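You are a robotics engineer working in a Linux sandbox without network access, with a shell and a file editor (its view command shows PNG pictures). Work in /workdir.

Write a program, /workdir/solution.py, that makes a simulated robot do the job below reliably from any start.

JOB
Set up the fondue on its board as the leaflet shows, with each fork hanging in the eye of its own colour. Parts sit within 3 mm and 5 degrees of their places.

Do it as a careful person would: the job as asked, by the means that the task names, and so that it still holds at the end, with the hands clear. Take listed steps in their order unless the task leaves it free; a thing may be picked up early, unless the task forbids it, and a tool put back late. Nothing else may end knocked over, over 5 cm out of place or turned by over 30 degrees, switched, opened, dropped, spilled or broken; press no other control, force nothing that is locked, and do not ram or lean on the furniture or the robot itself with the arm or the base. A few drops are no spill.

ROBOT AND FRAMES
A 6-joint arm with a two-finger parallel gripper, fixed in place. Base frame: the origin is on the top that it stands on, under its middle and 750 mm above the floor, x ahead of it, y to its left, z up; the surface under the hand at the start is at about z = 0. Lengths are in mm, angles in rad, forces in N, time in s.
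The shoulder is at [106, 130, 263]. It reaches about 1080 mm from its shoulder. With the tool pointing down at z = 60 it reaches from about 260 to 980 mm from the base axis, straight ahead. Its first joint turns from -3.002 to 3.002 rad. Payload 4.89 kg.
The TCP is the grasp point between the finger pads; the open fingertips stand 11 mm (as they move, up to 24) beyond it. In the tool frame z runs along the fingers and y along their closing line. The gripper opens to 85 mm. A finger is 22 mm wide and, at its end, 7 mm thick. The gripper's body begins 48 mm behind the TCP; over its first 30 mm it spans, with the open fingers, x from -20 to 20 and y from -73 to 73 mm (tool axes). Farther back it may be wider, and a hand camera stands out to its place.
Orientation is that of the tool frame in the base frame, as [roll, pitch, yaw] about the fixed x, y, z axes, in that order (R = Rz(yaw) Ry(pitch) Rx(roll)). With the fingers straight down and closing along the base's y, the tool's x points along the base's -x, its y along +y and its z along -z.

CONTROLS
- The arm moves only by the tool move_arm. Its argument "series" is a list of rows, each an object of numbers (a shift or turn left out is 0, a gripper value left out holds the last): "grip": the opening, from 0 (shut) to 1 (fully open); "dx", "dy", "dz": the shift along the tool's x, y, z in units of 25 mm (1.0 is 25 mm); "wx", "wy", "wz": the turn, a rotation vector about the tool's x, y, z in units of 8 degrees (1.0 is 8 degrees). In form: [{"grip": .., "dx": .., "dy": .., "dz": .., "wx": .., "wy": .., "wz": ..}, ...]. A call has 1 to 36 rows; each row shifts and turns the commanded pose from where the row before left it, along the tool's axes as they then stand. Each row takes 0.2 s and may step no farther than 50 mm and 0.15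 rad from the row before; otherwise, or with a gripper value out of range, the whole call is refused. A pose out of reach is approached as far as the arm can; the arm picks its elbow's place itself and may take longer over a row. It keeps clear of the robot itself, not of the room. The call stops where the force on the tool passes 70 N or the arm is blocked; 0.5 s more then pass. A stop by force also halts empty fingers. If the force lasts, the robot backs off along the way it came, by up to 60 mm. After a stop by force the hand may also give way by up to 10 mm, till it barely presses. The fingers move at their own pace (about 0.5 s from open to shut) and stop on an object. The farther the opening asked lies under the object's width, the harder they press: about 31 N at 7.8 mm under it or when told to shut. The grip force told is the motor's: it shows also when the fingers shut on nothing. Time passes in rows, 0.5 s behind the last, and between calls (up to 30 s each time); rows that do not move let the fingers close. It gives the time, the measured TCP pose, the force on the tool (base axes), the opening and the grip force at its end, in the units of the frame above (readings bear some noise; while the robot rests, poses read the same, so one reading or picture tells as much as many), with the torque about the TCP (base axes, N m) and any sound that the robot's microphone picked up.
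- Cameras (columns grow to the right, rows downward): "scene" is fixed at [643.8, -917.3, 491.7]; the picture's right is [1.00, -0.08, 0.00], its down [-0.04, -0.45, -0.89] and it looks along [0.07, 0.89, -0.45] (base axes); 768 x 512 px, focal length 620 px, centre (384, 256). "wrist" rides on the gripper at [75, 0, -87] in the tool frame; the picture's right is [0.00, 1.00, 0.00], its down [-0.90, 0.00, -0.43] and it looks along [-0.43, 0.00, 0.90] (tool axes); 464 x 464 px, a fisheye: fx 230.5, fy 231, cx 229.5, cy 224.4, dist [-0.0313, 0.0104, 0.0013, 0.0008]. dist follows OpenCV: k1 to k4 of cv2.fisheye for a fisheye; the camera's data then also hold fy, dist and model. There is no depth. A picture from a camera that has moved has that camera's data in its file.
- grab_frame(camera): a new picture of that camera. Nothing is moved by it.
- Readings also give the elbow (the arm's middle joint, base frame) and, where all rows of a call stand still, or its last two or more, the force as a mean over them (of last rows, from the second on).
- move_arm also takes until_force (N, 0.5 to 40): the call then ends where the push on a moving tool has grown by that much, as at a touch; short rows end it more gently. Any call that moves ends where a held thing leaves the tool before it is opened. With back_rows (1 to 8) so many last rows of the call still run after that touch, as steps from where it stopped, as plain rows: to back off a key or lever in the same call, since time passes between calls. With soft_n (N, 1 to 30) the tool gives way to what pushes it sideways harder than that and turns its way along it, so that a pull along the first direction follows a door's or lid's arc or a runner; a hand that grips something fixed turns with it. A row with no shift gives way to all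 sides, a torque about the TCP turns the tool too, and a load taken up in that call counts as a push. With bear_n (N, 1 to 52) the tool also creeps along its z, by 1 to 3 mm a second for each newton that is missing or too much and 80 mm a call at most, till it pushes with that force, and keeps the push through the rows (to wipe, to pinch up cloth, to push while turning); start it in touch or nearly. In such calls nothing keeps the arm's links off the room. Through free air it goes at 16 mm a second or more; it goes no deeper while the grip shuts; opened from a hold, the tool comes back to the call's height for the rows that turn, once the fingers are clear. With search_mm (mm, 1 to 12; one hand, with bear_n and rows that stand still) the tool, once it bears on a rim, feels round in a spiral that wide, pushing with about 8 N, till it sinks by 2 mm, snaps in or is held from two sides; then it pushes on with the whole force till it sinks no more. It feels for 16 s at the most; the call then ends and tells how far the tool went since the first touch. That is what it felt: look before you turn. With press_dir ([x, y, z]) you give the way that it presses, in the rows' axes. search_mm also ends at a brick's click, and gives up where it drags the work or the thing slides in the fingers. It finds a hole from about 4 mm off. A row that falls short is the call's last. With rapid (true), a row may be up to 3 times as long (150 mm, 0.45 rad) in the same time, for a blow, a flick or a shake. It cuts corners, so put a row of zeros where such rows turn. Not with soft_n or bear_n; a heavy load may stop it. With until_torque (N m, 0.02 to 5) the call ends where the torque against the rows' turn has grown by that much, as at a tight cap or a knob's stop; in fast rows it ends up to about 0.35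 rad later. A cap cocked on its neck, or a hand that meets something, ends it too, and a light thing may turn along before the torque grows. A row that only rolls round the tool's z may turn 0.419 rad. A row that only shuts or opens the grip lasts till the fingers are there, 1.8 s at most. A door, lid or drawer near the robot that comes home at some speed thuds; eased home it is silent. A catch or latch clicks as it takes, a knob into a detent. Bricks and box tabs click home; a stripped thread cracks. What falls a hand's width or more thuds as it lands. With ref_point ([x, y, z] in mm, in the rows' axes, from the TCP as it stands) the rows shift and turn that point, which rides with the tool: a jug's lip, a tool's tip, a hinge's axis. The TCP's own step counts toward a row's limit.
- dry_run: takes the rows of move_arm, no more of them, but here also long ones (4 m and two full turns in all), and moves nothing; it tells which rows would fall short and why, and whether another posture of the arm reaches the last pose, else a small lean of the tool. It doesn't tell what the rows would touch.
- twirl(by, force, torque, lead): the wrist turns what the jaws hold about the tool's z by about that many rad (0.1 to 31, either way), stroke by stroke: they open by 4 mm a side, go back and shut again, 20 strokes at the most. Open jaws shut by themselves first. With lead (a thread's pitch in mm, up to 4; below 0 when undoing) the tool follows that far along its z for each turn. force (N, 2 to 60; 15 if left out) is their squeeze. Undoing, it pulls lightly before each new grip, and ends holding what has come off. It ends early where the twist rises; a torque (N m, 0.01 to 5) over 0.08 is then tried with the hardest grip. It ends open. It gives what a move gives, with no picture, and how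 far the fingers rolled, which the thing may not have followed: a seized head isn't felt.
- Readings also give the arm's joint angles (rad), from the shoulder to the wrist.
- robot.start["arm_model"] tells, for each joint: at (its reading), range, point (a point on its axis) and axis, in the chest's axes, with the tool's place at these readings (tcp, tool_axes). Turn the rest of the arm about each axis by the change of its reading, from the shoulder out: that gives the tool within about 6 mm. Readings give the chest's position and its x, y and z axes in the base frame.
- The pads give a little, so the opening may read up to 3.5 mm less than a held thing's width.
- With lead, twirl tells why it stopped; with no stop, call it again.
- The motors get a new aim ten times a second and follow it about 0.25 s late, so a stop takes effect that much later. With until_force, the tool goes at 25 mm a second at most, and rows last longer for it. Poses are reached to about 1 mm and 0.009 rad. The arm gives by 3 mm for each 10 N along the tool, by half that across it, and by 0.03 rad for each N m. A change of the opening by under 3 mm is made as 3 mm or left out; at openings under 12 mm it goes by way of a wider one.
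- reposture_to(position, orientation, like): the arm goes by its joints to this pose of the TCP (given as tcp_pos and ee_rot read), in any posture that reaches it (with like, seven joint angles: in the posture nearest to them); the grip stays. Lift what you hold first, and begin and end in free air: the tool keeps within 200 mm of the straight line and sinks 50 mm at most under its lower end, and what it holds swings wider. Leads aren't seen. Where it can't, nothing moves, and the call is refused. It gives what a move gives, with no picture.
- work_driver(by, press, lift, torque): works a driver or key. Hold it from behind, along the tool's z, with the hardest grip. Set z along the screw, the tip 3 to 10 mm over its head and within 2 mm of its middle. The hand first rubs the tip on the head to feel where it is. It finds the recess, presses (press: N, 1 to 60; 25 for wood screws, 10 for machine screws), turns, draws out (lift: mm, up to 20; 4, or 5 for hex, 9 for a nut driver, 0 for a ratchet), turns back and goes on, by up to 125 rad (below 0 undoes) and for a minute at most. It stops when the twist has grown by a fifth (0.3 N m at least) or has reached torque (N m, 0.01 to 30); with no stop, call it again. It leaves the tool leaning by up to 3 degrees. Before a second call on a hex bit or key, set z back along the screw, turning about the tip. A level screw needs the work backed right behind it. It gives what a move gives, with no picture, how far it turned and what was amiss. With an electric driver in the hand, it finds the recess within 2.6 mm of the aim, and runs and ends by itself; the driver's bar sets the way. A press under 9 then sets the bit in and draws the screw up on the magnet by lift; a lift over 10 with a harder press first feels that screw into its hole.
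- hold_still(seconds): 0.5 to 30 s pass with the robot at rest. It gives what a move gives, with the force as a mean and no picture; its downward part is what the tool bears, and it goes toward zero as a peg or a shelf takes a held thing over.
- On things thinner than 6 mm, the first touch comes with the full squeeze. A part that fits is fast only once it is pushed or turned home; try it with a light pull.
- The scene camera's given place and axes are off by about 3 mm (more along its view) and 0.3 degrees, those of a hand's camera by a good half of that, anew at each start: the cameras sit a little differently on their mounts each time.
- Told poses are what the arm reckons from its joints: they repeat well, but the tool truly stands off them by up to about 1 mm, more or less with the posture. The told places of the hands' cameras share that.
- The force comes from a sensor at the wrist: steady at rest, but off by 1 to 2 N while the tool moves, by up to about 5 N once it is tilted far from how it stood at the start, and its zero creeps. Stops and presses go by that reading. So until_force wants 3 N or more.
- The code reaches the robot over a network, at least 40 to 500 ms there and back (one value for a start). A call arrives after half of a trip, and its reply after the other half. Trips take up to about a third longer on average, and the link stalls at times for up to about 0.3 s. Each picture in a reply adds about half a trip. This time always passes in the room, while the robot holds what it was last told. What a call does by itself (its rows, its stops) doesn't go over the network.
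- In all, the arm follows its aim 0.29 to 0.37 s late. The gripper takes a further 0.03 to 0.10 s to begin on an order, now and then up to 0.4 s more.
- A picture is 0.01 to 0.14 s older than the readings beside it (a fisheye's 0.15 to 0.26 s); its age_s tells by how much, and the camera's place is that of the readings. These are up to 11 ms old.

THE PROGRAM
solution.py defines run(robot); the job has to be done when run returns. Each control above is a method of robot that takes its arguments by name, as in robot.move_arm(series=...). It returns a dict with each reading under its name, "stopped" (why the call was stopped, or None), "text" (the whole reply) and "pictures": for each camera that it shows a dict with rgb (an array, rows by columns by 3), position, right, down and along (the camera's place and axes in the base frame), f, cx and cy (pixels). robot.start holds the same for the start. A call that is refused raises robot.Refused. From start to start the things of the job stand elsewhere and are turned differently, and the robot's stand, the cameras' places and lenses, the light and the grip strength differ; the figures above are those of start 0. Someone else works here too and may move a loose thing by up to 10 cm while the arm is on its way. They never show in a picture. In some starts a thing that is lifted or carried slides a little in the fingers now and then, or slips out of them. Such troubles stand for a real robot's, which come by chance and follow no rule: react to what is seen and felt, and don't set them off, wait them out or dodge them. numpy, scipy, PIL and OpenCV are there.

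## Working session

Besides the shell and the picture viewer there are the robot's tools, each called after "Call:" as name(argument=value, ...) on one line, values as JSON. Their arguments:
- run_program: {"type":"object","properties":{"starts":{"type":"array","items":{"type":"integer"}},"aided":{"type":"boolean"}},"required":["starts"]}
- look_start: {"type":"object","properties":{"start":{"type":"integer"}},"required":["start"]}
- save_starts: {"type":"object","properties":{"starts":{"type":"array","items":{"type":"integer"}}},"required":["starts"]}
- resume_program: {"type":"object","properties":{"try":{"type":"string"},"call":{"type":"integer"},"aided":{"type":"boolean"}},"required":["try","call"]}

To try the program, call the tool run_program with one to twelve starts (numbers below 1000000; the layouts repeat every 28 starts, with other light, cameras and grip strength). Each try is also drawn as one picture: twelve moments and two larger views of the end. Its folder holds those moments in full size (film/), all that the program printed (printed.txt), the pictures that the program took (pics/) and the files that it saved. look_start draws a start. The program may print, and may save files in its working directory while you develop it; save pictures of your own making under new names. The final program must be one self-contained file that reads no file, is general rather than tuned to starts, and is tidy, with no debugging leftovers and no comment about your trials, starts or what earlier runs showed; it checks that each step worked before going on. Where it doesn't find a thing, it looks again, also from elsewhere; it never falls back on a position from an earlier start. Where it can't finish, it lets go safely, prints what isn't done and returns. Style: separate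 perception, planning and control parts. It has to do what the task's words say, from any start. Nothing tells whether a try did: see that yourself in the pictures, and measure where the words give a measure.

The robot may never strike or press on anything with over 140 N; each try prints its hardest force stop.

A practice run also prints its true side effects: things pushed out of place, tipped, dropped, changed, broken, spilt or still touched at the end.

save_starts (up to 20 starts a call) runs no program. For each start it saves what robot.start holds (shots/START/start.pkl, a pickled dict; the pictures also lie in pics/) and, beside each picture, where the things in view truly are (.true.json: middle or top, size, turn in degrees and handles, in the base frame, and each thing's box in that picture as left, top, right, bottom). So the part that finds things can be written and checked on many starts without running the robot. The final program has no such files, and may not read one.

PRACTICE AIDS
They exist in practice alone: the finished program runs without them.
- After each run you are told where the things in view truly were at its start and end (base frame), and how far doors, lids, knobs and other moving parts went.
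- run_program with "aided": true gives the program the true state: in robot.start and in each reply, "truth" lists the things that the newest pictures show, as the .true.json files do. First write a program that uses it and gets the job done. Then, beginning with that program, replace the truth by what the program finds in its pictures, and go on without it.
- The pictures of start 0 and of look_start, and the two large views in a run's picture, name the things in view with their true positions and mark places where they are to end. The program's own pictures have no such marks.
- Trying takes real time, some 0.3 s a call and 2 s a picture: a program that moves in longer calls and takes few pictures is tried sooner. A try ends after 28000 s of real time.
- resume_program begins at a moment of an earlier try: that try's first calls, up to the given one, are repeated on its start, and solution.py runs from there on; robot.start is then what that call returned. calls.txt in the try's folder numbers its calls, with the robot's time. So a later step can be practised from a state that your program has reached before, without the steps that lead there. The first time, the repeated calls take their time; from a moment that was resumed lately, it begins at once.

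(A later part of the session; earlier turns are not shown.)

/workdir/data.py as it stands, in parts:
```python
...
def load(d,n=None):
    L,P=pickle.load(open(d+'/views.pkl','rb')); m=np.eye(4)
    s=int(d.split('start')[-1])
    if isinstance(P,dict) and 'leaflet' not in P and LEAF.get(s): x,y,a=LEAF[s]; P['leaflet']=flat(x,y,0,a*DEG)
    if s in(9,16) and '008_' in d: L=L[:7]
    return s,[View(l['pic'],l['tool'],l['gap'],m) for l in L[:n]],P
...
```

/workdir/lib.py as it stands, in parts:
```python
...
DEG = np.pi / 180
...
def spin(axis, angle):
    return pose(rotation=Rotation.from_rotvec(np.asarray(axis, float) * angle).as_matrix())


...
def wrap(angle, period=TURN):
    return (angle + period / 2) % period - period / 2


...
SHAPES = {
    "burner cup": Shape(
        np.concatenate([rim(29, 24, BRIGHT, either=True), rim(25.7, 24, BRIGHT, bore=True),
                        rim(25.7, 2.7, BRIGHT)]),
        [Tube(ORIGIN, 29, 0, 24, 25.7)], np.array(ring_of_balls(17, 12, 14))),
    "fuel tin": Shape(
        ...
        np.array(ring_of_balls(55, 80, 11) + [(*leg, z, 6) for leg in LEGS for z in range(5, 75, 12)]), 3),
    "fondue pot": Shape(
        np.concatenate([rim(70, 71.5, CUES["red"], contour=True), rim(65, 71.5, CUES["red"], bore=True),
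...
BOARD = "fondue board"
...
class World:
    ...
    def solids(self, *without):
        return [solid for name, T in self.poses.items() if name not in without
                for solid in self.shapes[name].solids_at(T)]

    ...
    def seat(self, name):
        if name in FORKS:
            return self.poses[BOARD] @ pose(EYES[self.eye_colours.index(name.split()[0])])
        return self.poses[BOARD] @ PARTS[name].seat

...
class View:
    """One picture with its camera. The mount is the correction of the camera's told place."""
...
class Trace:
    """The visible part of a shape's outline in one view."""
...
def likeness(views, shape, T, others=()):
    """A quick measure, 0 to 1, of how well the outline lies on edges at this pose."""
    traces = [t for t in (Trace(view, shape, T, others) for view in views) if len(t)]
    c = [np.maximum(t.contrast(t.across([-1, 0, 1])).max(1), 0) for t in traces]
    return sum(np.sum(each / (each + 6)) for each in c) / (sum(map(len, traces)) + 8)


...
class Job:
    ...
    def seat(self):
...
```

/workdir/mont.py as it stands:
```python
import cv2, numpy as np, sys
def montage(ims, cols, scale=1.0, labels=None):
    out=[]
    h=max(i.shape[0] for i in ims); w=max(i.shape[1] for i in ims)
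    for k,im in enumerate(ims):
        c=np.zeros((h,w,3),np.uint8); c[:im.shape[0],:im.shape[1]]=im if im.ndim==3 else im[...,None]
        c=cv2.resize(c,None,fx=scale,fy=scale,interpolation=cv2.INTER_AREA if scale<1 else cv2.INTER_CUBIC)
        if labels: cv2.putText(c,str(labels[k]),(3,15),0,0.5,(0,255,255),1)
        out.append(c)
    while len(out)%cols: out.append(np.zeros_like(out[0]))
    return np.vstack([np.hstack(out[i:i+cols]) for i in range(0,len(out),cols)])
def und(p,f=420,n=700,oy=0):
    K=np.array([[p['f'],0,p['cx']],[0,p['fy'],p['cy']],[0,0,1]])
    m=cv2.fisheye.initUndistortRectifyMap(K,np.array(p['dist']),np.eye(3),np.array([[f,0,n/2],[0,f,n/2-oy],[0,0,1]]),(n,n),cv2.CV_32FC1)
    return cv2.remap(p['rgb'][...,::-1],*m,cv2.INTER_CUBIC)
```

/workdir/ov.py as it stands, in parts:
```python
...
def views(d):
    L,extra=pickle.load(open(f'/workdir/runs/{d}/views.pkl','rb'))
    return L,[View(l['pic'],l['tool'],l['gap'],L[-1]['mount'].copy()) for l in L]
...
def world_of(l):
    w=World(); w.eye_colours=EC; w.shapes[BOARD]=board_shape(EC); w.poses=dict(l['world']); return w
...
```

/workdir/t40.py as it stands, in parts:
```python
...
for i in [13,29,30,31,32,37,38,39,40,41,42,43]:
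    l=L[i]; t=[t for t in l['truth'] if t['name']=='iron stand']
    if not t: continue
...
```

View /workdir/v/a.png

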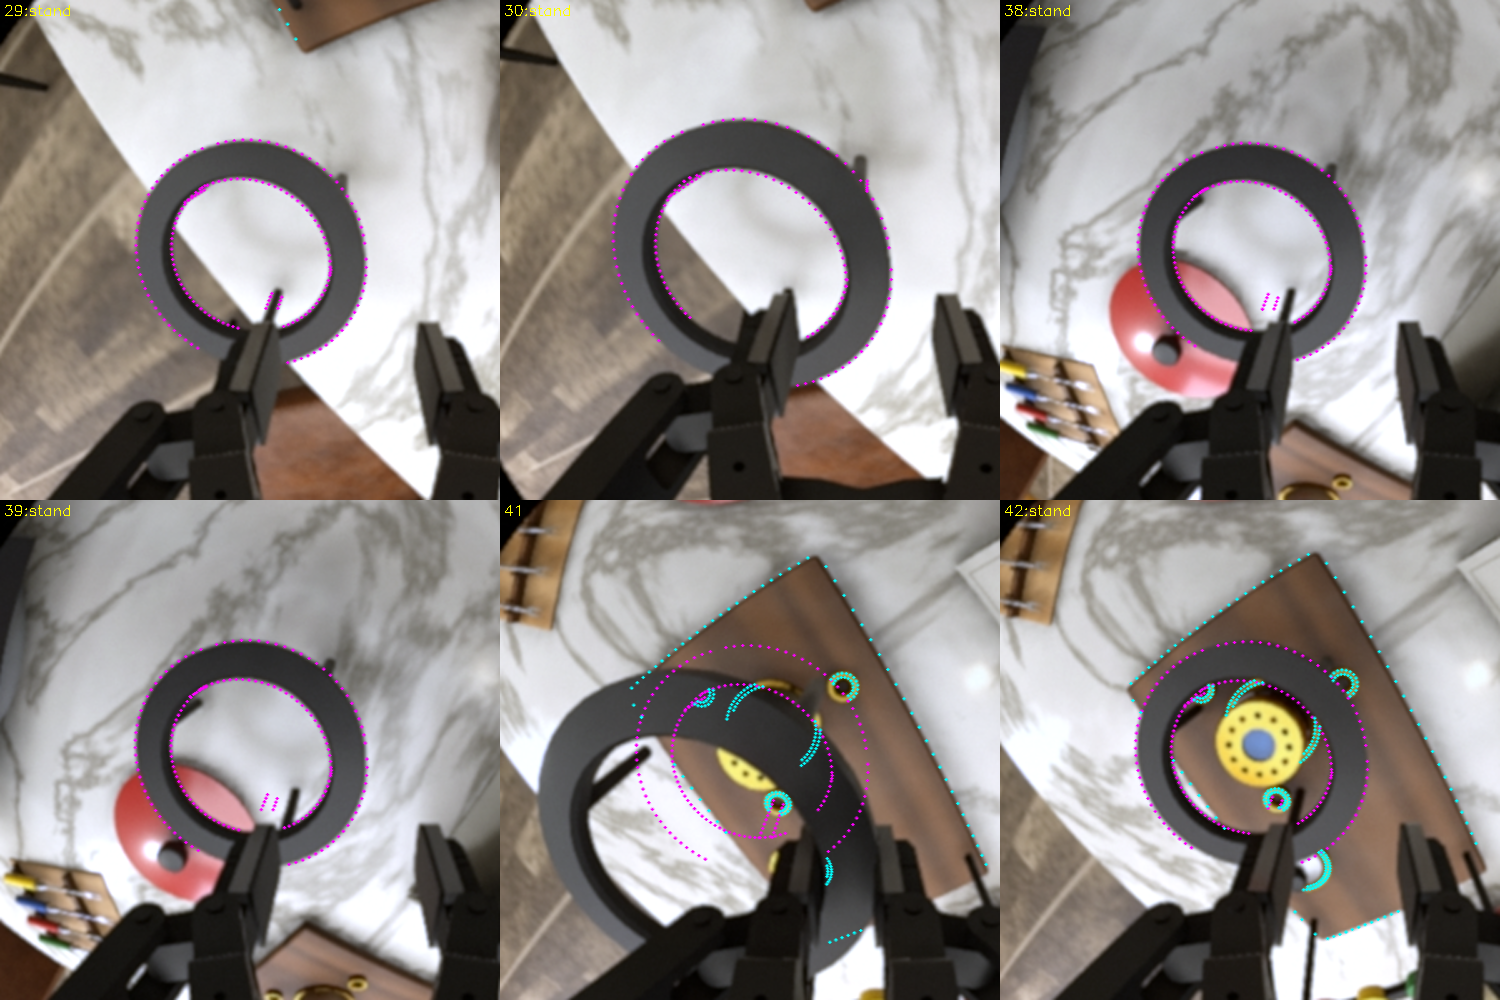

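```bash
cd /workdir; export OMP_NUM_THREADS=1 OPENBLAS_NUM_THREADS=1; cat > t43.py <<'E'
from ov import *
import glob,os
from dataclasses import replace
def scan(V,w,n):
    sh=SHAPES[n]; rods=replace(sh,outline=sh.outline[sh.outline['girth']!=0]); seat=w.seat(n); o=w.solids(n)
    turns=np.arange(-60,60,2.0); s=np.array([likeness(V,rods,seat@spin(Z,t*DEG),o) for t in turns])
    near=np.abs(turns)<5; cnt=sum(len(Trace(v,rods,seat,o)) for v in V)
    return f'{turns[s.argmax()]:3.0f} {s[near].max():.2f}/{s[np.abs(turns)>7].max():.2f} n{cnt:3d}'
for d in sorted(glob.glob('runs/018_*')+glob.glob('runs/02[23]*')):
    L,_=pickle.load(open(d+'/views.pkl','rb')); mk=lambda ls:[View(l['pic'],l['tool'],l['gap'],L[-1]['mount'].copy()) for l in ls]
    k=next((i for i,l in enumerate(L) if l['seated'] and 'fondue pot' in l['seated']),None); e=next((i for i,l in enumerate(L) if l['seated'] and len(l['seated'])==11),None)
    if k is None or e is None: continue
    w=world_of(L[k]); we=world_of(L[e]); tr={t['name']:t for l in L[k:e+3] for t in l['truth']}
    print(d[5:].ljust(13),'pot',round(wrap(tr['fondue pot']['yaw']-tr[BOARD]['yaw'],360)),scan(mk(L[k-1:k]),w,'fondue pot'),'|',scan(mk(L[e:e+3]),we,'fondue pot'),'| stand',round(wrap(tr['iron stand']['yaw']-tr[BOARD]['yaw'],120)),scan(mk(L[e:e+3]),we,'iron stand'))
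E
python t43.py
```

```text
018_start66   pot 0   0 0.57/0.31 n 20 |   2 0.63/0.16 n 38 | stand 0   4 0.31/0.26 n 47
018_start73   pot 3   2 0.58/0.23 n 19 |   2 0.67/0.30 n 38 | stand 0   0 0.52/0.43 n 39
018_start76   pot 1   0 0.55/0.26 n 20 |   0 0.66/0.21 n 39 | stand 0   0 0.41/0.20 n 42
018_start77   pot 0   0 0.57/0.30 n 20 |   0 0.65/0.20 n 39 | stand 0   0 0.46/0.25 n 45
018_start78   pot -2  -2 0.52/0.20 n 19 |   0 0.62/0.18 n 33 | stand 0  -2 0.39/0.33 n 47
018_start79   pot 1   2 0.56/0.29 n 20 |   2 0.61/0.30 n 29 | stand 1   0 0.53/0.46 n 36
018_start80   pot 0   2 0.59/0.26 n 20 |   0 0.61/0.10 n 28 | stand 1   0 0.47/0.40 n 34
018_start81   pot 0   0 0.52/0.21 n 20 |   0 0.66/0.21 n 44 | stand 0   0 0.46/0.40 n 55
018_start82   pot -2  -2 0.57/0.37 n 17 |  -2 0.64/0.19 n 28 | stand 0   0 0.54/0.47 n 34
022_start103  pot 1   0 0.59/0.32 n 20 |   0 0.69/0.34 n 38 | stand 1  -2 0.53/0.42 n 40
022_start107  pot 1   0 0.56/0.31 n 20 |   2 0.61/0.14 n 29 | stand 0  -4 0.46/0.45 n 34
022_start109  pot 0   0 0.54/0.16 n 20 |   0 0.67/0.19 n 44 | stand 0   4 0.44/0.39 n 55
022_start110  pot -1   0 0.53/0.35 n 16 |   0 0.62/0.21 n 29 | stand 0   4 0.42/0.40 n 36
022_start111  pot 0   0 0.55/0.27 n 20 |   0 0.61/0.19 n 38 | stand 1  -2 0.48/0.39 n 40
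022_start113  pot 0   2 0.48/0.23 n 20 |   0 0.55/0.25 n 19 | stand 0  -2 0.44/0.20 n 44
022_start74   pot 1   2 0.53/0.25 n 20 |   2 0.63/0.15 n 38 | stand 0  -2 0.38/0.20 n 45
023_start100  pot 0   0 0.58/0.28 n 20 |   0 0.64/0.30 n 28 | stand 0   0 0.49/0.45 n 34
023_start103  pot 1   0 0.58/0.32 n 20 |   0 0.65/0.32 n 38 | stand 1  -4 0.49/0.42 n 40
023_start105  pot 0   0 0.53/0.22 n 20 |   0 0.63/0.17 n 39 | stand 17  18 0.22/0.47 n 44
023_start115  pot 1   0 0.59/0.33 n 20 |   0 0.66/0.20 n 39 | stand 0   0 0.44/0.24 n 45
023_start116  pot 0   0 0.57/0.30 n 20 |   0 0.62/0.18 n 28 | stand 0   0 0.43/0.41 n 34
023_start117  pot 1   0 0.58/0.31 n 20 |   0 0.66/0.23 n 38 | stand 0  -2 0.50/0.44 n 44
023_start119  pot 0   0 0.58/0.29 n 20 |   0 0.61/0.20 n 29 | stand 1  -2 0.44/0.41 n 36
023_start120  pot 1   0 0.58/0.31 n 20 |   0 0.65/0.19 n 39 | stand 0   0 0.45/0.25 n 44
```

```bash
cd /workdir; ls; wc -l src/*; cat mk.sh; cat src/f2_scout.py
```

```text
aims.pkl
aims.py
base.py
cam0.py
data.py
db.py
dev.py
e1.py
e2.py
e3.py
e4.py
e5.py
e6.py
e7.py
ed.py
ev.sh
final.py
kin0.py
layouts.py
leaf.pkl
lib.py
lint.py
m3.py
meas.py
meas2.py
mk.sh
mont.py
moved.py
nr17_1.pkl
nr17_2.pkl
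nr17_3.pkl
nr19_1.pkl
nr19_2.pkl
nr19_3.pkl
nr21_1.pkl
nr21_2.pkl
nr21_3.pkl
o1.txt
o2.txt
ov.py
pics
runs
s1.txt
s2.txt
scen.py
se.sh
shots
sim.py
solution.py
src
src_v18
src_v23
start0
sup.pkl
t1.py
t10.py
t11.py
t12.py
t13.py
t14.py
t15.py
t16.py
t17.py
t18.py
t19.py
t2.py
t20.py
t21.py
t22.py
t23.py
t24.py
t25.py
t26.py
t27.py
t28.py
t29.py
t3.py
t30.py
t31.py
t32.py
t33.py
t34.py
t35.py
t36.py
t37.py
t38.py
t39.py
t4.py
t40.py
t41.py
t42.py
t43.py
t5.py
t6.py
t7.py
t8.py
t9.py
v
w17_1.pkl
w19_2.pkl
w21_1.pkl
w21_4.pkl
   168 src/a_head.py
   196 src/b_set.py
   127 src/c0_world.py
   267 src/c1_fit.py
   274 src/c2_find.py
   152 src/d_kin.py
   252 src/e2_grasp.py
    88 src/e_route.py
   217 src/f2_scout.py
   176 src/f_arm.py
   327 src/g_job.py
  2244 total
cd /workdir; cat src/*.py > final.py; cat final.py dev.py > lib.py


# ======================================================================================
# Looking round
# ======================================================================================

FINDING_ORDER = [BOARD, "leaflet", "pot lid", "fondue pot", "iron stand", *FORKS,
                 "fuel tin", "flame ring", "snuffer", "burner cup"]
WORKSPACE = (-200, -1000), (1300, 700)
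LOW_THINGS = Box(ORIGIN, (170, -1000, 0), (1400, 800, 100))

# Where the camera looks (distance and bearing from the first joint), which way it faces from there, and its slant.
FAN = [(430, 25, 0, 10), (640, 12, 65, 22), (860, 16, 0, 28), (860, -12, 0, 28), (600, -22, 65, 22), (430, -20, 0, 10),
       (860, -40, 0, 28), (780, -68, 0, 28), (460, -68, 0, 10)]
WIDER_FAN = [(600, -95, 0, 22), (620, -50, -65, 22), (930, -26, 0, 33), (650, -5, -65, 22), (930, 4, 0, 33),
             (780, 40, 0, 28), (500, 60, 0, 15)]


class Scout:
    """Moves the hand's camera about to find things and to check on them."""

    def __init__(self, pilot):
        self.pilot, self.arm, self.world = pilot, pilot.arm, pilot.world
        self.trusted = set()  # things that were doubted at a glance, and then found in their place

    def look(self):
        """A view from where the hand is. Loose things near by that it doesn't show in their place come into doubt."""
        world, load, view = self.world, self.pilot.load, self.arm.look()
        if load:
            world.poses[load.name] = view.tool @ load.in_hand
        skipped = {*world.seated, *world.doubts, *self.trusted, load and load.name}
        for name, T in world.poses.items():
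            if name in FINDING_ORDER and name not in skipped and np.linalg.norm(T[:3, 3] - view.camera[:3, 3]) < 450:
                fit = self.fit(name, [view], freedom=NUDGED, reaches=(3, 2, 1.5))
                if fit.points > (40 if name in PARTS else 150) and fit.support < 0.12:
                    world.doubts.add(name)
        return view

    def bearing(self, place):
        return np.arctan2(*(place - self.pilot.kin.base)[1::-1])

    def view_of(self, target, distance, turn, slants):
        """A view of a place, facing this far round from the arm's own direction; None if that is out of reach."""
        for slant, farther in product(slants, (0, 60, 130)):
            tool = looking_at(target, distance + farther, self.bearing(target) + turn * DEG, slant * DEG)
            if self.pilot.is_free(tool, Arm.FULL_GAP) and self.pilot.go(tool, Arm.FULL_GAP):
                return self.look()
        return None

    def views_round(self, target, distance, turns=(0, 70, -70)):
        views = [self.view_of(target, distance, turn, (25, 38, 12, 50)) for turn in turns]
        return [view for view in views if view]

    def sweep(self, fan):
        views = [self.view_of(self.pilot.kin.base * (1, 1, 0) + reach * heading(bearing * DEG),
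                              440 / np.cos(slant * DEG), turn, [slant]) for reach, bearing, turn, slant in fan]
        return [view for view in views if view]

    # ---- the first survey

    def survey(self):
        world = self.world
        world.poses.clear()
        world.unseen = [Box(ORIGIN, (200, -1000, 0), (1400, 800, TALLEST))]
        self.pilot.rise_to(TALLEST + 70)
        views = self.sweep(FAN)
        if not self.identify_landmarks(views):
            views += self.sweep(WIDER_FAN)
            if not self.identify_landmarks(views):
                raise Trouble("the board or the leaflet is nowhere to be seen")
        world.unseen = [LOW_THINGS]
        self.calibrate()
        self.identify("leaflet", views)
        missing = [name for name in FINDING_ORDER[2:] if not self.identify(name, views)]
        if missing:
            views += self.sweep(WIDER_FAN)
            for name in missing:
                self.identify(name, views)
        world.place_fork_rest()
        world.outline_table()
        world.unseen = []

    def identify_landmarks(self, views):
        """Finds the board and the leaflet. The board's likeliest place gives a first measure of the camera's mount."""
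        for fit in find(Floorplan(views, *WORKSPACE, 5), self.world, BOARD)[:1]:
            calibrate(best_views(views, fit.pose[:3, 3], 7), self.world.shapes[BOARD], fit.pose)
        return self.identify(BOARD, views) and self.identify("leaflet", views)

    def identify(self, name, views, levels=None):
        """Finds a thing anywhere in the views. Places that are in doubt get a closer view, which is added to them."""
        visited = []
        while True:
            plan = Floorplan(views, *WORKSPACE, 2 if name in PARTS else 5)
            fits = find(plan, self.world, name, levels or [FORK_REST_HEIGHT if name in FORKS else 0])
            if not fits:
                return False
            rivals = [fit for fit in fits[1:] if np.linalg.norm(fit.pose[:3, 3] - fits[0].pose[:3, 3]) > 15]
            doubtful = [fit for fit in [fits[0], *rivals[:2]] if fit.merit > 0.7 * fits[0].merit]
            fresh = [fit.pose[:3, 3] for fit in doubtful
                     if all(np.linalg.norm(fit.pose[:3, 3] - place) > 80 for place in visited)]
            if (len(doubtful) == 1 and fits[0].merit > SURE) or not fresh or len(visited) > 3:
                break
            visited.append(fresh[0])
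            views += self.views_round(fresh[0], 260 if name in PARTS else 420, (35, -35))
        if fits[0].merit > LIKELY:
            self.world.relocate(name, fits[0].pose)
            self.world.doubts.discard(name)
        return fits[0].merit > LIKELY

    def calibrate(self):
        """Measures the board, the colours of its eyes and the camera's mount from several sides."""
        world = self.world
        for _ in range(3):
            if BOARD in world.doubts and not self.search(BOARD):
                break
            views = [self.view_of(carry(world.poses[BOARD], (x, 0, 20)), distance, turn, slants)
                     for x, distance, turn, slants in ((-30, 270, 0, [0, 12]), (50, 280, -100, [25, 12]),
                                                       (50, 280, 100, [25, 12]), (20, 330, 0, [42, 30]))]
            views = [view for view in views if view]
            world.relocate(BOARD, self.fit(BOARD, views[-1:]).pose)
            if len(views) > 1 and min(self.fit(BOARD, [view]).merit for view in views) > LIKELY:
                world.eye_colours = read_eye_colours(views, world.poses[BOARD])
                world.shapes[BOARD] = board_shape(world.eye_colours)
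                world.relocate(BOARD, calibrate(views, world.shapes[BOARD], world.poses[BOARD], world.solids(BOARD)))
                return
            world.doubts.add(BOARD)
        raise Trouble("the board can't be measured")

    # ---- single things

    def fit(self, name, views, guess=None, **options):
        guess = self.world.poses[name] if guess is None else guess
        return fit_pose(views, self.world.shapes[name], guess, others=self.world.solids(name), **options)

    def measure(self, name, views):
        freedom = ASKEW / 2 if is_askew(name, self.world.poses[name]) else ON_TABLE
        return best_fit(views, SHAPES[name], self.world.poses[name], freedom=freedom, others=self.world.solids(name))

    def levels(self, name):
        """The heights at which a thing may stand."""
        if name in FORKS:
            return FORK_REST_HEIGHT, FORK_RADIUS, BOARD_TOP + FORK_RADIUS
        return sorted({0.0, BOARD_TOP, PARTS[name].seat[2, 3]}) if name in PARTS else (0.0,)

    def search(self, name):
        """Finds a thing that may have moved: first round its last place, then all over the table."""
        world = self.world
        last = world.poses.get(name)
        world.doubts.add(name)
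        if last is not None and self.search_round(name, last):
            if np.linalg.norm((world.poses[name] - last)[:3, 3]) < 4:
                self.trusted.add(name)
            return True
        unseen, world.unseen = world.unseen, [LOW_THINGS]
        try:
            self.pilot.rise_to(150)
            views = self.sweep(FAN + WIDER_FAN)
            if self.identify(name, views, self.levels(name)):
                return True
            fits = find_toppled(Floorplan(views, *WORKSPACE, 3), world, name)
            return bool(fits) and self.search_round(name, fits[0].pose)
        finally:
            world.unseen = unseen

    def search_round(self, name, T):
        """Looks for a thing near this pose, with more views unless the first show it plainly."""
        world, place, views = self.world, T[:3, 3] * (1, 1, 0), []
        room = world.with_poses({name: T}).whereabouts(name)
        facing = wrap(yaw_of(T) + 90 * DEG - self.bearing(place)) / DEG if name == "leaflet" else 0
        for turns, is_last in (((35, -35), False), ((100, -100, 0), True)):
            views += self.views_round(place + room.high / 3 * Z, room.radius + 90, facing + np.array(turns))
            others = world.with_poses(dict.fromkeys(world.doubts | set(world.seated if name == BOARD else [])))
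            plan = Floorplan(views, place - room.radius, place + room.radius, room.radius / 110)
            fits = find_anyhow(plan, others, name, self.levels(name), is_last) if views else []
            if fits and fits[0].merit > SURE and (is_last or is_plain(name, fits)):
                world.relocate(name, fits[0].pose)
                world.doubts.discard(name)
                return True
        return False

    def board_is_there(self, view):
        """Checks the board in a view, and takes up any small shift of it."""
        world = self.world
        fit = self.fit(BOARD, [view], freedom=np.array([4, 4, 0.15, 0.001, 0.001, 0.015]))
        shifted = np.abs(carry(fit.pose, EYES[[0, -1]]) - carry(world.poses[BOARD], EYES[[0, -1]])).max()
        if fit.points > 150 and fit.support > 0.5 and shifted > 2:
            world.relocate(BOARD, fit.pose)
        support, points = pooled_support(view, world, [BOARD, *world.seated])
        return support > 0.3 or points < 40

    def fit_in_seat(self, name, views):
        """The part's fit at its seat; it has no support if it leads away from there."""
        seat = self.world.seat(name)
        if name in FORKS:
            seat = seat @ spin(Z, yaw_of(self.world.poses[name]) - yaw_of(seat))
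        fit = self.fit(name, views, seat, freedom=NUDGED * (1, 1, 1, 1, 1, 2))
        distance, angle = misfit(name, fit.pose, seat)
        return Fit(fit.pose, fit.support * (distance < 2.8 and angle < 4 * DEG), fit.points)

    def is_seated(self, name, views, least_merit=LIKELY):
        """Whether the part is in its place; closer views are taken if these leave it open."""
        if self.fit_in_seat(name, views).merit > least_merit:
            return True
        fit = self.fit_in_seat(name, self.views_round(self.world.seat(name)[:3, 3] + 15 * Z, 230, (50, -50)))
        return fit.merit > least_merit or fit.points < 40

    def inspect(self):
        """Checks the board and all that has been put on it."""
        world = self.world
        views = self.views_round(carry(world.poses[BOARD], (20, 0, 70)), 330, (0, 100, -100))
        if not all([self.board_is_there(view) for view in views]) or BOARD in world.doubts:
            world.doubts.add(BOARD)
            raise Trouble("the board is not where it was")
        for name in list(world.seated):
            if self.fit_in_seat(name, views).points > 60 and not self.is_seated(name, views, 0.15):
                world.seated.remove(name)
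                world.doubts.add(name)
```

```bash
cd /workdir; cat src/g_job.py
```

```text
# ======================================================================================
# The job
# ======================================================================================

NEAR = 42.0  # how far before a grasp the last look is taken
PROBES = [(0, 0), (1, 0), (-1, 0), (0, 1), (0, -1), (2, 0)]  # steps round a seat that a part has missed
MAX_TROUBLES, MAX_MOVES = 7, 50


def centred(in_hand, hold):
    """The part's pose in the tool frame once the pads have squared it up between them."""
    return step(difference(ORIGIN, in_hand @ hold.entry) * (1, 0, 1, 0, 1, 0)) @ inverse(hold.tool)


class Job:
    def __init__(self, robot):
        self.world = World()
        self.pilot = Pilot(robot, self.world)
        self.arm, self.kin, self.scout = self.pilot.arm, self.pilot.kin, Scout(self.pilot)
        self.leaflet_home = None  # set while the leaflet stands aside
        self.bumps = 0  # in a row; each makes the next try take another hold
        self.shaken = False  # whether something may have hit what is on the board

    # ---- taking

    def approach(self, transfers):
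        first = 3 * self.bumps % len(transfers)
        for transfer in (transfers[first:] + transfers[:first])[:15]:
            hold = transfer.hold
            grasp = transfer.source @ hold.entry
            if self.pilot.go(grasp @ shift(z=-BACK_OFF), hold.width + hold.play, [grasp, moved(grasp, LIFT * Z)]):
                return transfer
        raise Bump("no way to reach it")

    def aim(self, name, views):
        """Measures the part, with one more view from where the hand now is."""
        views.append(self.scout.look())
        fit = self.scout.measure(name, views)
        newest = self.scout.fit(name, views[-1:], fit.pose, reaches=())
        if fit.merit < LIKELY or newest.support < 0.5 * fit.support:
            self.world.doubts.add(name)
            raise Trouble("it is not where it was")
        self.world.poses[name] = fit.pose
        self.world.doubts.discard(name)
        if self.world.doubts:
            raise Trouble("something near it has moved")

    def take(self, transfers):
        arm, world = self.arm, self.world
        transfer = self.approach(transfers)
        name, hold, views = transfer.name, transfer.hold, []
        world.poses[name] = transfer.source
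        self.aim(name, views)
        check(arm.line(world.poses[name] @ hold.entry @ shift(z=-NEAR), 8, until_force=9))
        self.aim(name, views)
        world.doubts.add(name)
        if name in world.seated:
            world.seated.remove(name)
        grasp = world.poses[name] @ hold.entry
        check(arm.line(grasp, 5, until_force=9) or arm.settle(grasp, within=0.6))
        arm.grip(0)
        if abs(arm.gap - hold.width + 0.5) > 3:
            raise Bump("the fingers missed it")
        self.pilot.load = Load(name, hold, centred(inverse(arm.pose) @ world.poses[name], hold), -arm.pose[2, :3])
        check(arm.line(moved(arm.pose, LIFT * Z), 8))
        self.check_load()
        return transfer

    # ---- putting

    def holds_load(self):
        return self.arm.gap > self.pilot.load.hold.width / 2

    def check_load(self):
        self.arm.rest()
        if not self.holds_load():
            raise Trouble("it slipped out of the fingers")

    def tool_over(self, target, height):
        return moved(target, height * Z) @ inverse(self.pilot.load.in_hand)

    def carry_over(self, spot):
        """Brings the load over its seat or over a spot on the table, and gives the pose that it is to take there."""
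        load = self.pilot.load
        hover = PARTS[load.name].hover if spot is None else LIFT
        for target in plan_targets(self.kin, self.world, load.name, load.hold, spot, self.arm.joints)[:6]:
            if self.pilot.go(self.tool_over(target, hover), then=[self.tool_over(target, 0)]):
                return target
        return None

    def lower(self, target, entry):
        """Lowers the load till it touches, lining it up shortly before it enters. Tells how far short it stays."""
        arm, load = self.arm, self.pilot.load
        before = self.tool_over(target, entry + 8)
        foot = carry(load.in_hand, (0, 0, -FORK_BLADE if load.name in FORKS else 0))
        if not (arm.line(before, 3, until_force=5) or arm.settle(before, foot)):
            arm.line(self.tool_over(target, -8), 1.5 if entry < 30 else 4, until_force=5)
        self.check_load()
        return (arm.pose @ load.in_hand)[2, 3] - target[2, 3]

    def is_home(self, target, short):
        """A part that stays short of its seat is caught on the rim, unless it has slid down in the fingers."""
        name, entry = self.pilot.load.name, PARTS[self.pilot.load.name].entry
        if name in FORKS:
            return short < entry / 2
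        if short < entry - 3:
            return True
        view, others = self.scout.look(), self.world.solids(name)
        home, caught = (likeness([view], SHAPES[name], moved(target, height * Z), others) for height in (0, entry))
        return home > caught

    def feel_for_seat(self, target):
        """Lowers the load into its seat, trying first the way that makes up for a slide in the fingers."""
        arm, load = self.arm, self.pilot.load
        entry, pace = PARTS[load.name].entry, 4.5 if load.name in FORKS else 2.7
        way = unit(np.cross(Z, arm.pose[:3, 1]))
        way *= -1 if way @ arm.pose[:3, :3] @ load.first_down > 0 else 1
        for along, across in PROBES:
            aim = moved(target, pace * (along * way + across * np.cross(Z, way)))
            height = (arm.pose @ load.in_hand)[2, 3] - target[2, 3]
            check(arm.line(self.tool_over(aim, height), 5))
            short = self.lower(aim, entry)
            if self.is_home(aim, short):
                return
            check(arm.line(self.tool_over(aim, max(short, entry) + 12), 5))
        raise Trouble("it does not go into its seat")

    def let_go(self):
        arm, load = self.arm, self.pilot.load
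        self.world.poses[load.name] = arm.pose @ load.in_hand
        arm.grip(load.hold.width + 0.6 * load.hold.play)
        self.pilot.load = None
        check(arm.line(arm.pose @ shift(z=-BACK_OFF), 15))

    def seat(self):
        world, name = self.world, self.pilot.load.name
        target = self.carry_over(None)
        if target is None:
            raise Bump("no way to carry it")
        on_board = inverse(world.poses[BOARD]) @ target
        if not self.scout.board_is_there(self.scout.look()) or BOARD in world.doubts:
            world.doubts.add(BOARD)
            raise Trouble("the board is not where it was")
        target = world.poses[BOARD] @ on_board
        self.feel_for_seat(target)
        self.let_go()
        world.poses[name] = target
        if not self.scout.is_seated(name, [self.scout.look()]):
            raise Trouble("it does not sit right")
        world.seated.append(name)
        world.doubts.discard(name)

    def set_down(self, spots):
        name = self.pilot.load.name
        for spot in spots:
            target = self.carry_over(spot)
            if target is not None:
                self.lower(target, 0)
                self.let_go()
                self.world.poses[name] = target
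                if not is_askew(name, target):
                    self.aim(name, [])
                return
        raise Trouble("no free spot to set it down")

    def move_leaflet(self, target):
        """Takes the leaflet by its top edge and stands it at a pose near by."""
        arm, world = self.arm, self.world
        if not self.scout.search("leaflet"):
            raise Trouble("the leaflet is not where it was")
        for grip in LEAFLET_GRIPS:
            start, end = world.poses["leaflet"] @ grip, target @ grip
            if self.pilot.go(start @ shift(z=-BACK_OFF), 50, [start, end, end @ shift(z=-BACK_OFF)]):
                break
        else:
            raise Trouble("no way to reach the leaflet")
        world.doubts.add("leaflet")
        check(arm.line(start, 6, until_force=6))
        arm.grip(0)
        if arm.gap < 0.5:
            raise Trouble("the fingers missed the leaflet")
        check(arm.line(moved(start, 6 * Z), 2) or arm.line(moved(end, 6 * Z), 6) or arm.line(end, 2))
        arm.grip(50)
        world.poses["leaflet"] = target
        check(arm.line(arm.pose @ shift(z=-BACK_OFF), 15))
        self.scout.search("leaflet")

    # ---- troubles

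    def free_hand(self):
        """Opens the fingers and draws them back from what is close to them."""
        arm = self.arm
        if arm.reading["finger_force"] > 5:
            arm.grip(min(arm.gap + 15, Arm.FULL_GAP))
        if Clearance(self.kin, self.world.solids())(arm.joints, arm.gap)[0] < 10:
            arm.line(arm.pose @ shift(z=-NEAR), 5, until_force=12)

    def recover(self):
        """Gets the hand free and empty after a trouble."""
        arm, pilot, world = self.arm, self.pilot, self.world
        arm.rest()
        load = pilot.load
        if load and self.holds_load():
            if BOARD in world.doubts:
                pilot.rise_to(world.whereabouts(BOARD).high + 60)
            self.set_down(free_spots(world, load.name, 30))
            return
        if load:
            world.poses[load.name], pilot.load = arm.pose @ load.in_hand, None
            self.shaken |= world.is_over_board(arm.pose[:3, 3], 100)
        self.free_hand()

    def clear_doubts(self):
        """Finds again what may have moved. A part that doesn't show up is looked for once more in its turn."""
        world = self.world
        for name in FINDING_ORDER:
            if name in world.doubts:
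                if name in world.poses:
                    self.pilot.rise_to(world.whereabouts(name).high + 50)
                if name == BOARD:
                    self.scout.calibrate()
                elif not self.scout.search(name) and name in PARTS:
                    world.poses.pop(name, None)
                world.doubts.discard(name)

    def persist(self, action):
        """Tries an action till it gets through."""
        self.bumps = 0
        for attempt in range(MAX_TROUBLES):
            try:
                if attempt:
                    self.recover()
                return action()
            except Trouble as trouble:
                reason = trouble
                if isinstance(trouble, Bump):
                    self.bumps += 1
                    self.shaken = True
        raise Lost(reason)

    def give_up(self):
        """Stands the load on whatever is under it, and clears the hand."""
        arm = self.arm
        arm.rest()
        if self.pilot.load and self.holds_load():
            arm.line(moved(arm.pose, -arm.pose[2, 3] * Z), 3, until_force=5)
        self.pilot.load = None
        self.free_hand()
        self.pilot.rise_to(arm.pose[2, 3] + 100)

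    # ---- the whole

    def remaining(self):
        return [name for name in PARTS if name not in self.world.seated]

    def plan(self, name):
        """The transfers to try next for this part. What stands over its seat has to go first."""
        kin, world = self.kin, self.world
        later = list(PARTS)[list(PARTS).index(name) + 1:] if name in STACK else []
        over = [other for other in later if other in world.poses
                and np.linalg.norm((world.poses[other] - world.seat(name))[:2, 3]) < 70]
        if over:
            return plan_parking(kin, world, max(over, key=lambda other: world.poses[other][2, 3]))
        cost, transfers = plan_move(kin, world, name)
        home = world.poses["leaflet"] if self.leaflet_home is None else self.leaflet_home
        aside = plan_leaflet_shift(kin, world, name, home, cost)
        if aside is None:
            return transfers
        self.leaflet_home = home
        self.move_leaflet(aside)
        self.clear_doubts()
        return plan_move(kin, world, name)[1]

    def advance(self):
        """One move toward seating the next part."""
        self.clear_doubts()
        if self.shaken:
            self.scout.inspect()
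            self.shaken = False
            self.clear_doubts()
        name = self.remaining()[0]
        if name not in self.world.poses and not self.scout.search(name):
            raise Lost(f"the {name} is nowhere to be seen")
        transfers = self.plan(name)
        if not transfers:
            self.world.doubts.add(name)
            raise Trouble(f"there is no hold on the {name}")
        transfer = self.take(transfers)
        if transfer.spot is None:
            self.seat()
        else:
            self.set_down([transfer.spot])

    def return_leaflet(self):
        self.clear_doubts()
        self.move_leaflet(self.leaflet_home)
        self.leaflet_home = None

    def final_look(self):
        self.clear_doubts()
        self.scout.inspect()

    def assemble(self):
        self.persist(self.scout.survey)
        for _ in range(MAX_MOVES):
            count = len(self.world.seated)
            self.persist(self.advance)
            if self.leaflet_home is not None and len(self.world.seated) > count:
                self.persist(self.return_leaflet)
            if not self.remaining():
                self.persist(self.final_look)
            if not self.remaining():
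                return
        raise Lost("the parts don't stay in their places")


def run(robot):
    job = Job(robot)
    try:
        job.assemble()
    except Exception as reason:
        job.give_up()
        print(f"Stopped: {reason}. Not done: {', '.join(job.remaining()) or 'the last check'}.")
    else:
        print("The fondue is set up.")
```

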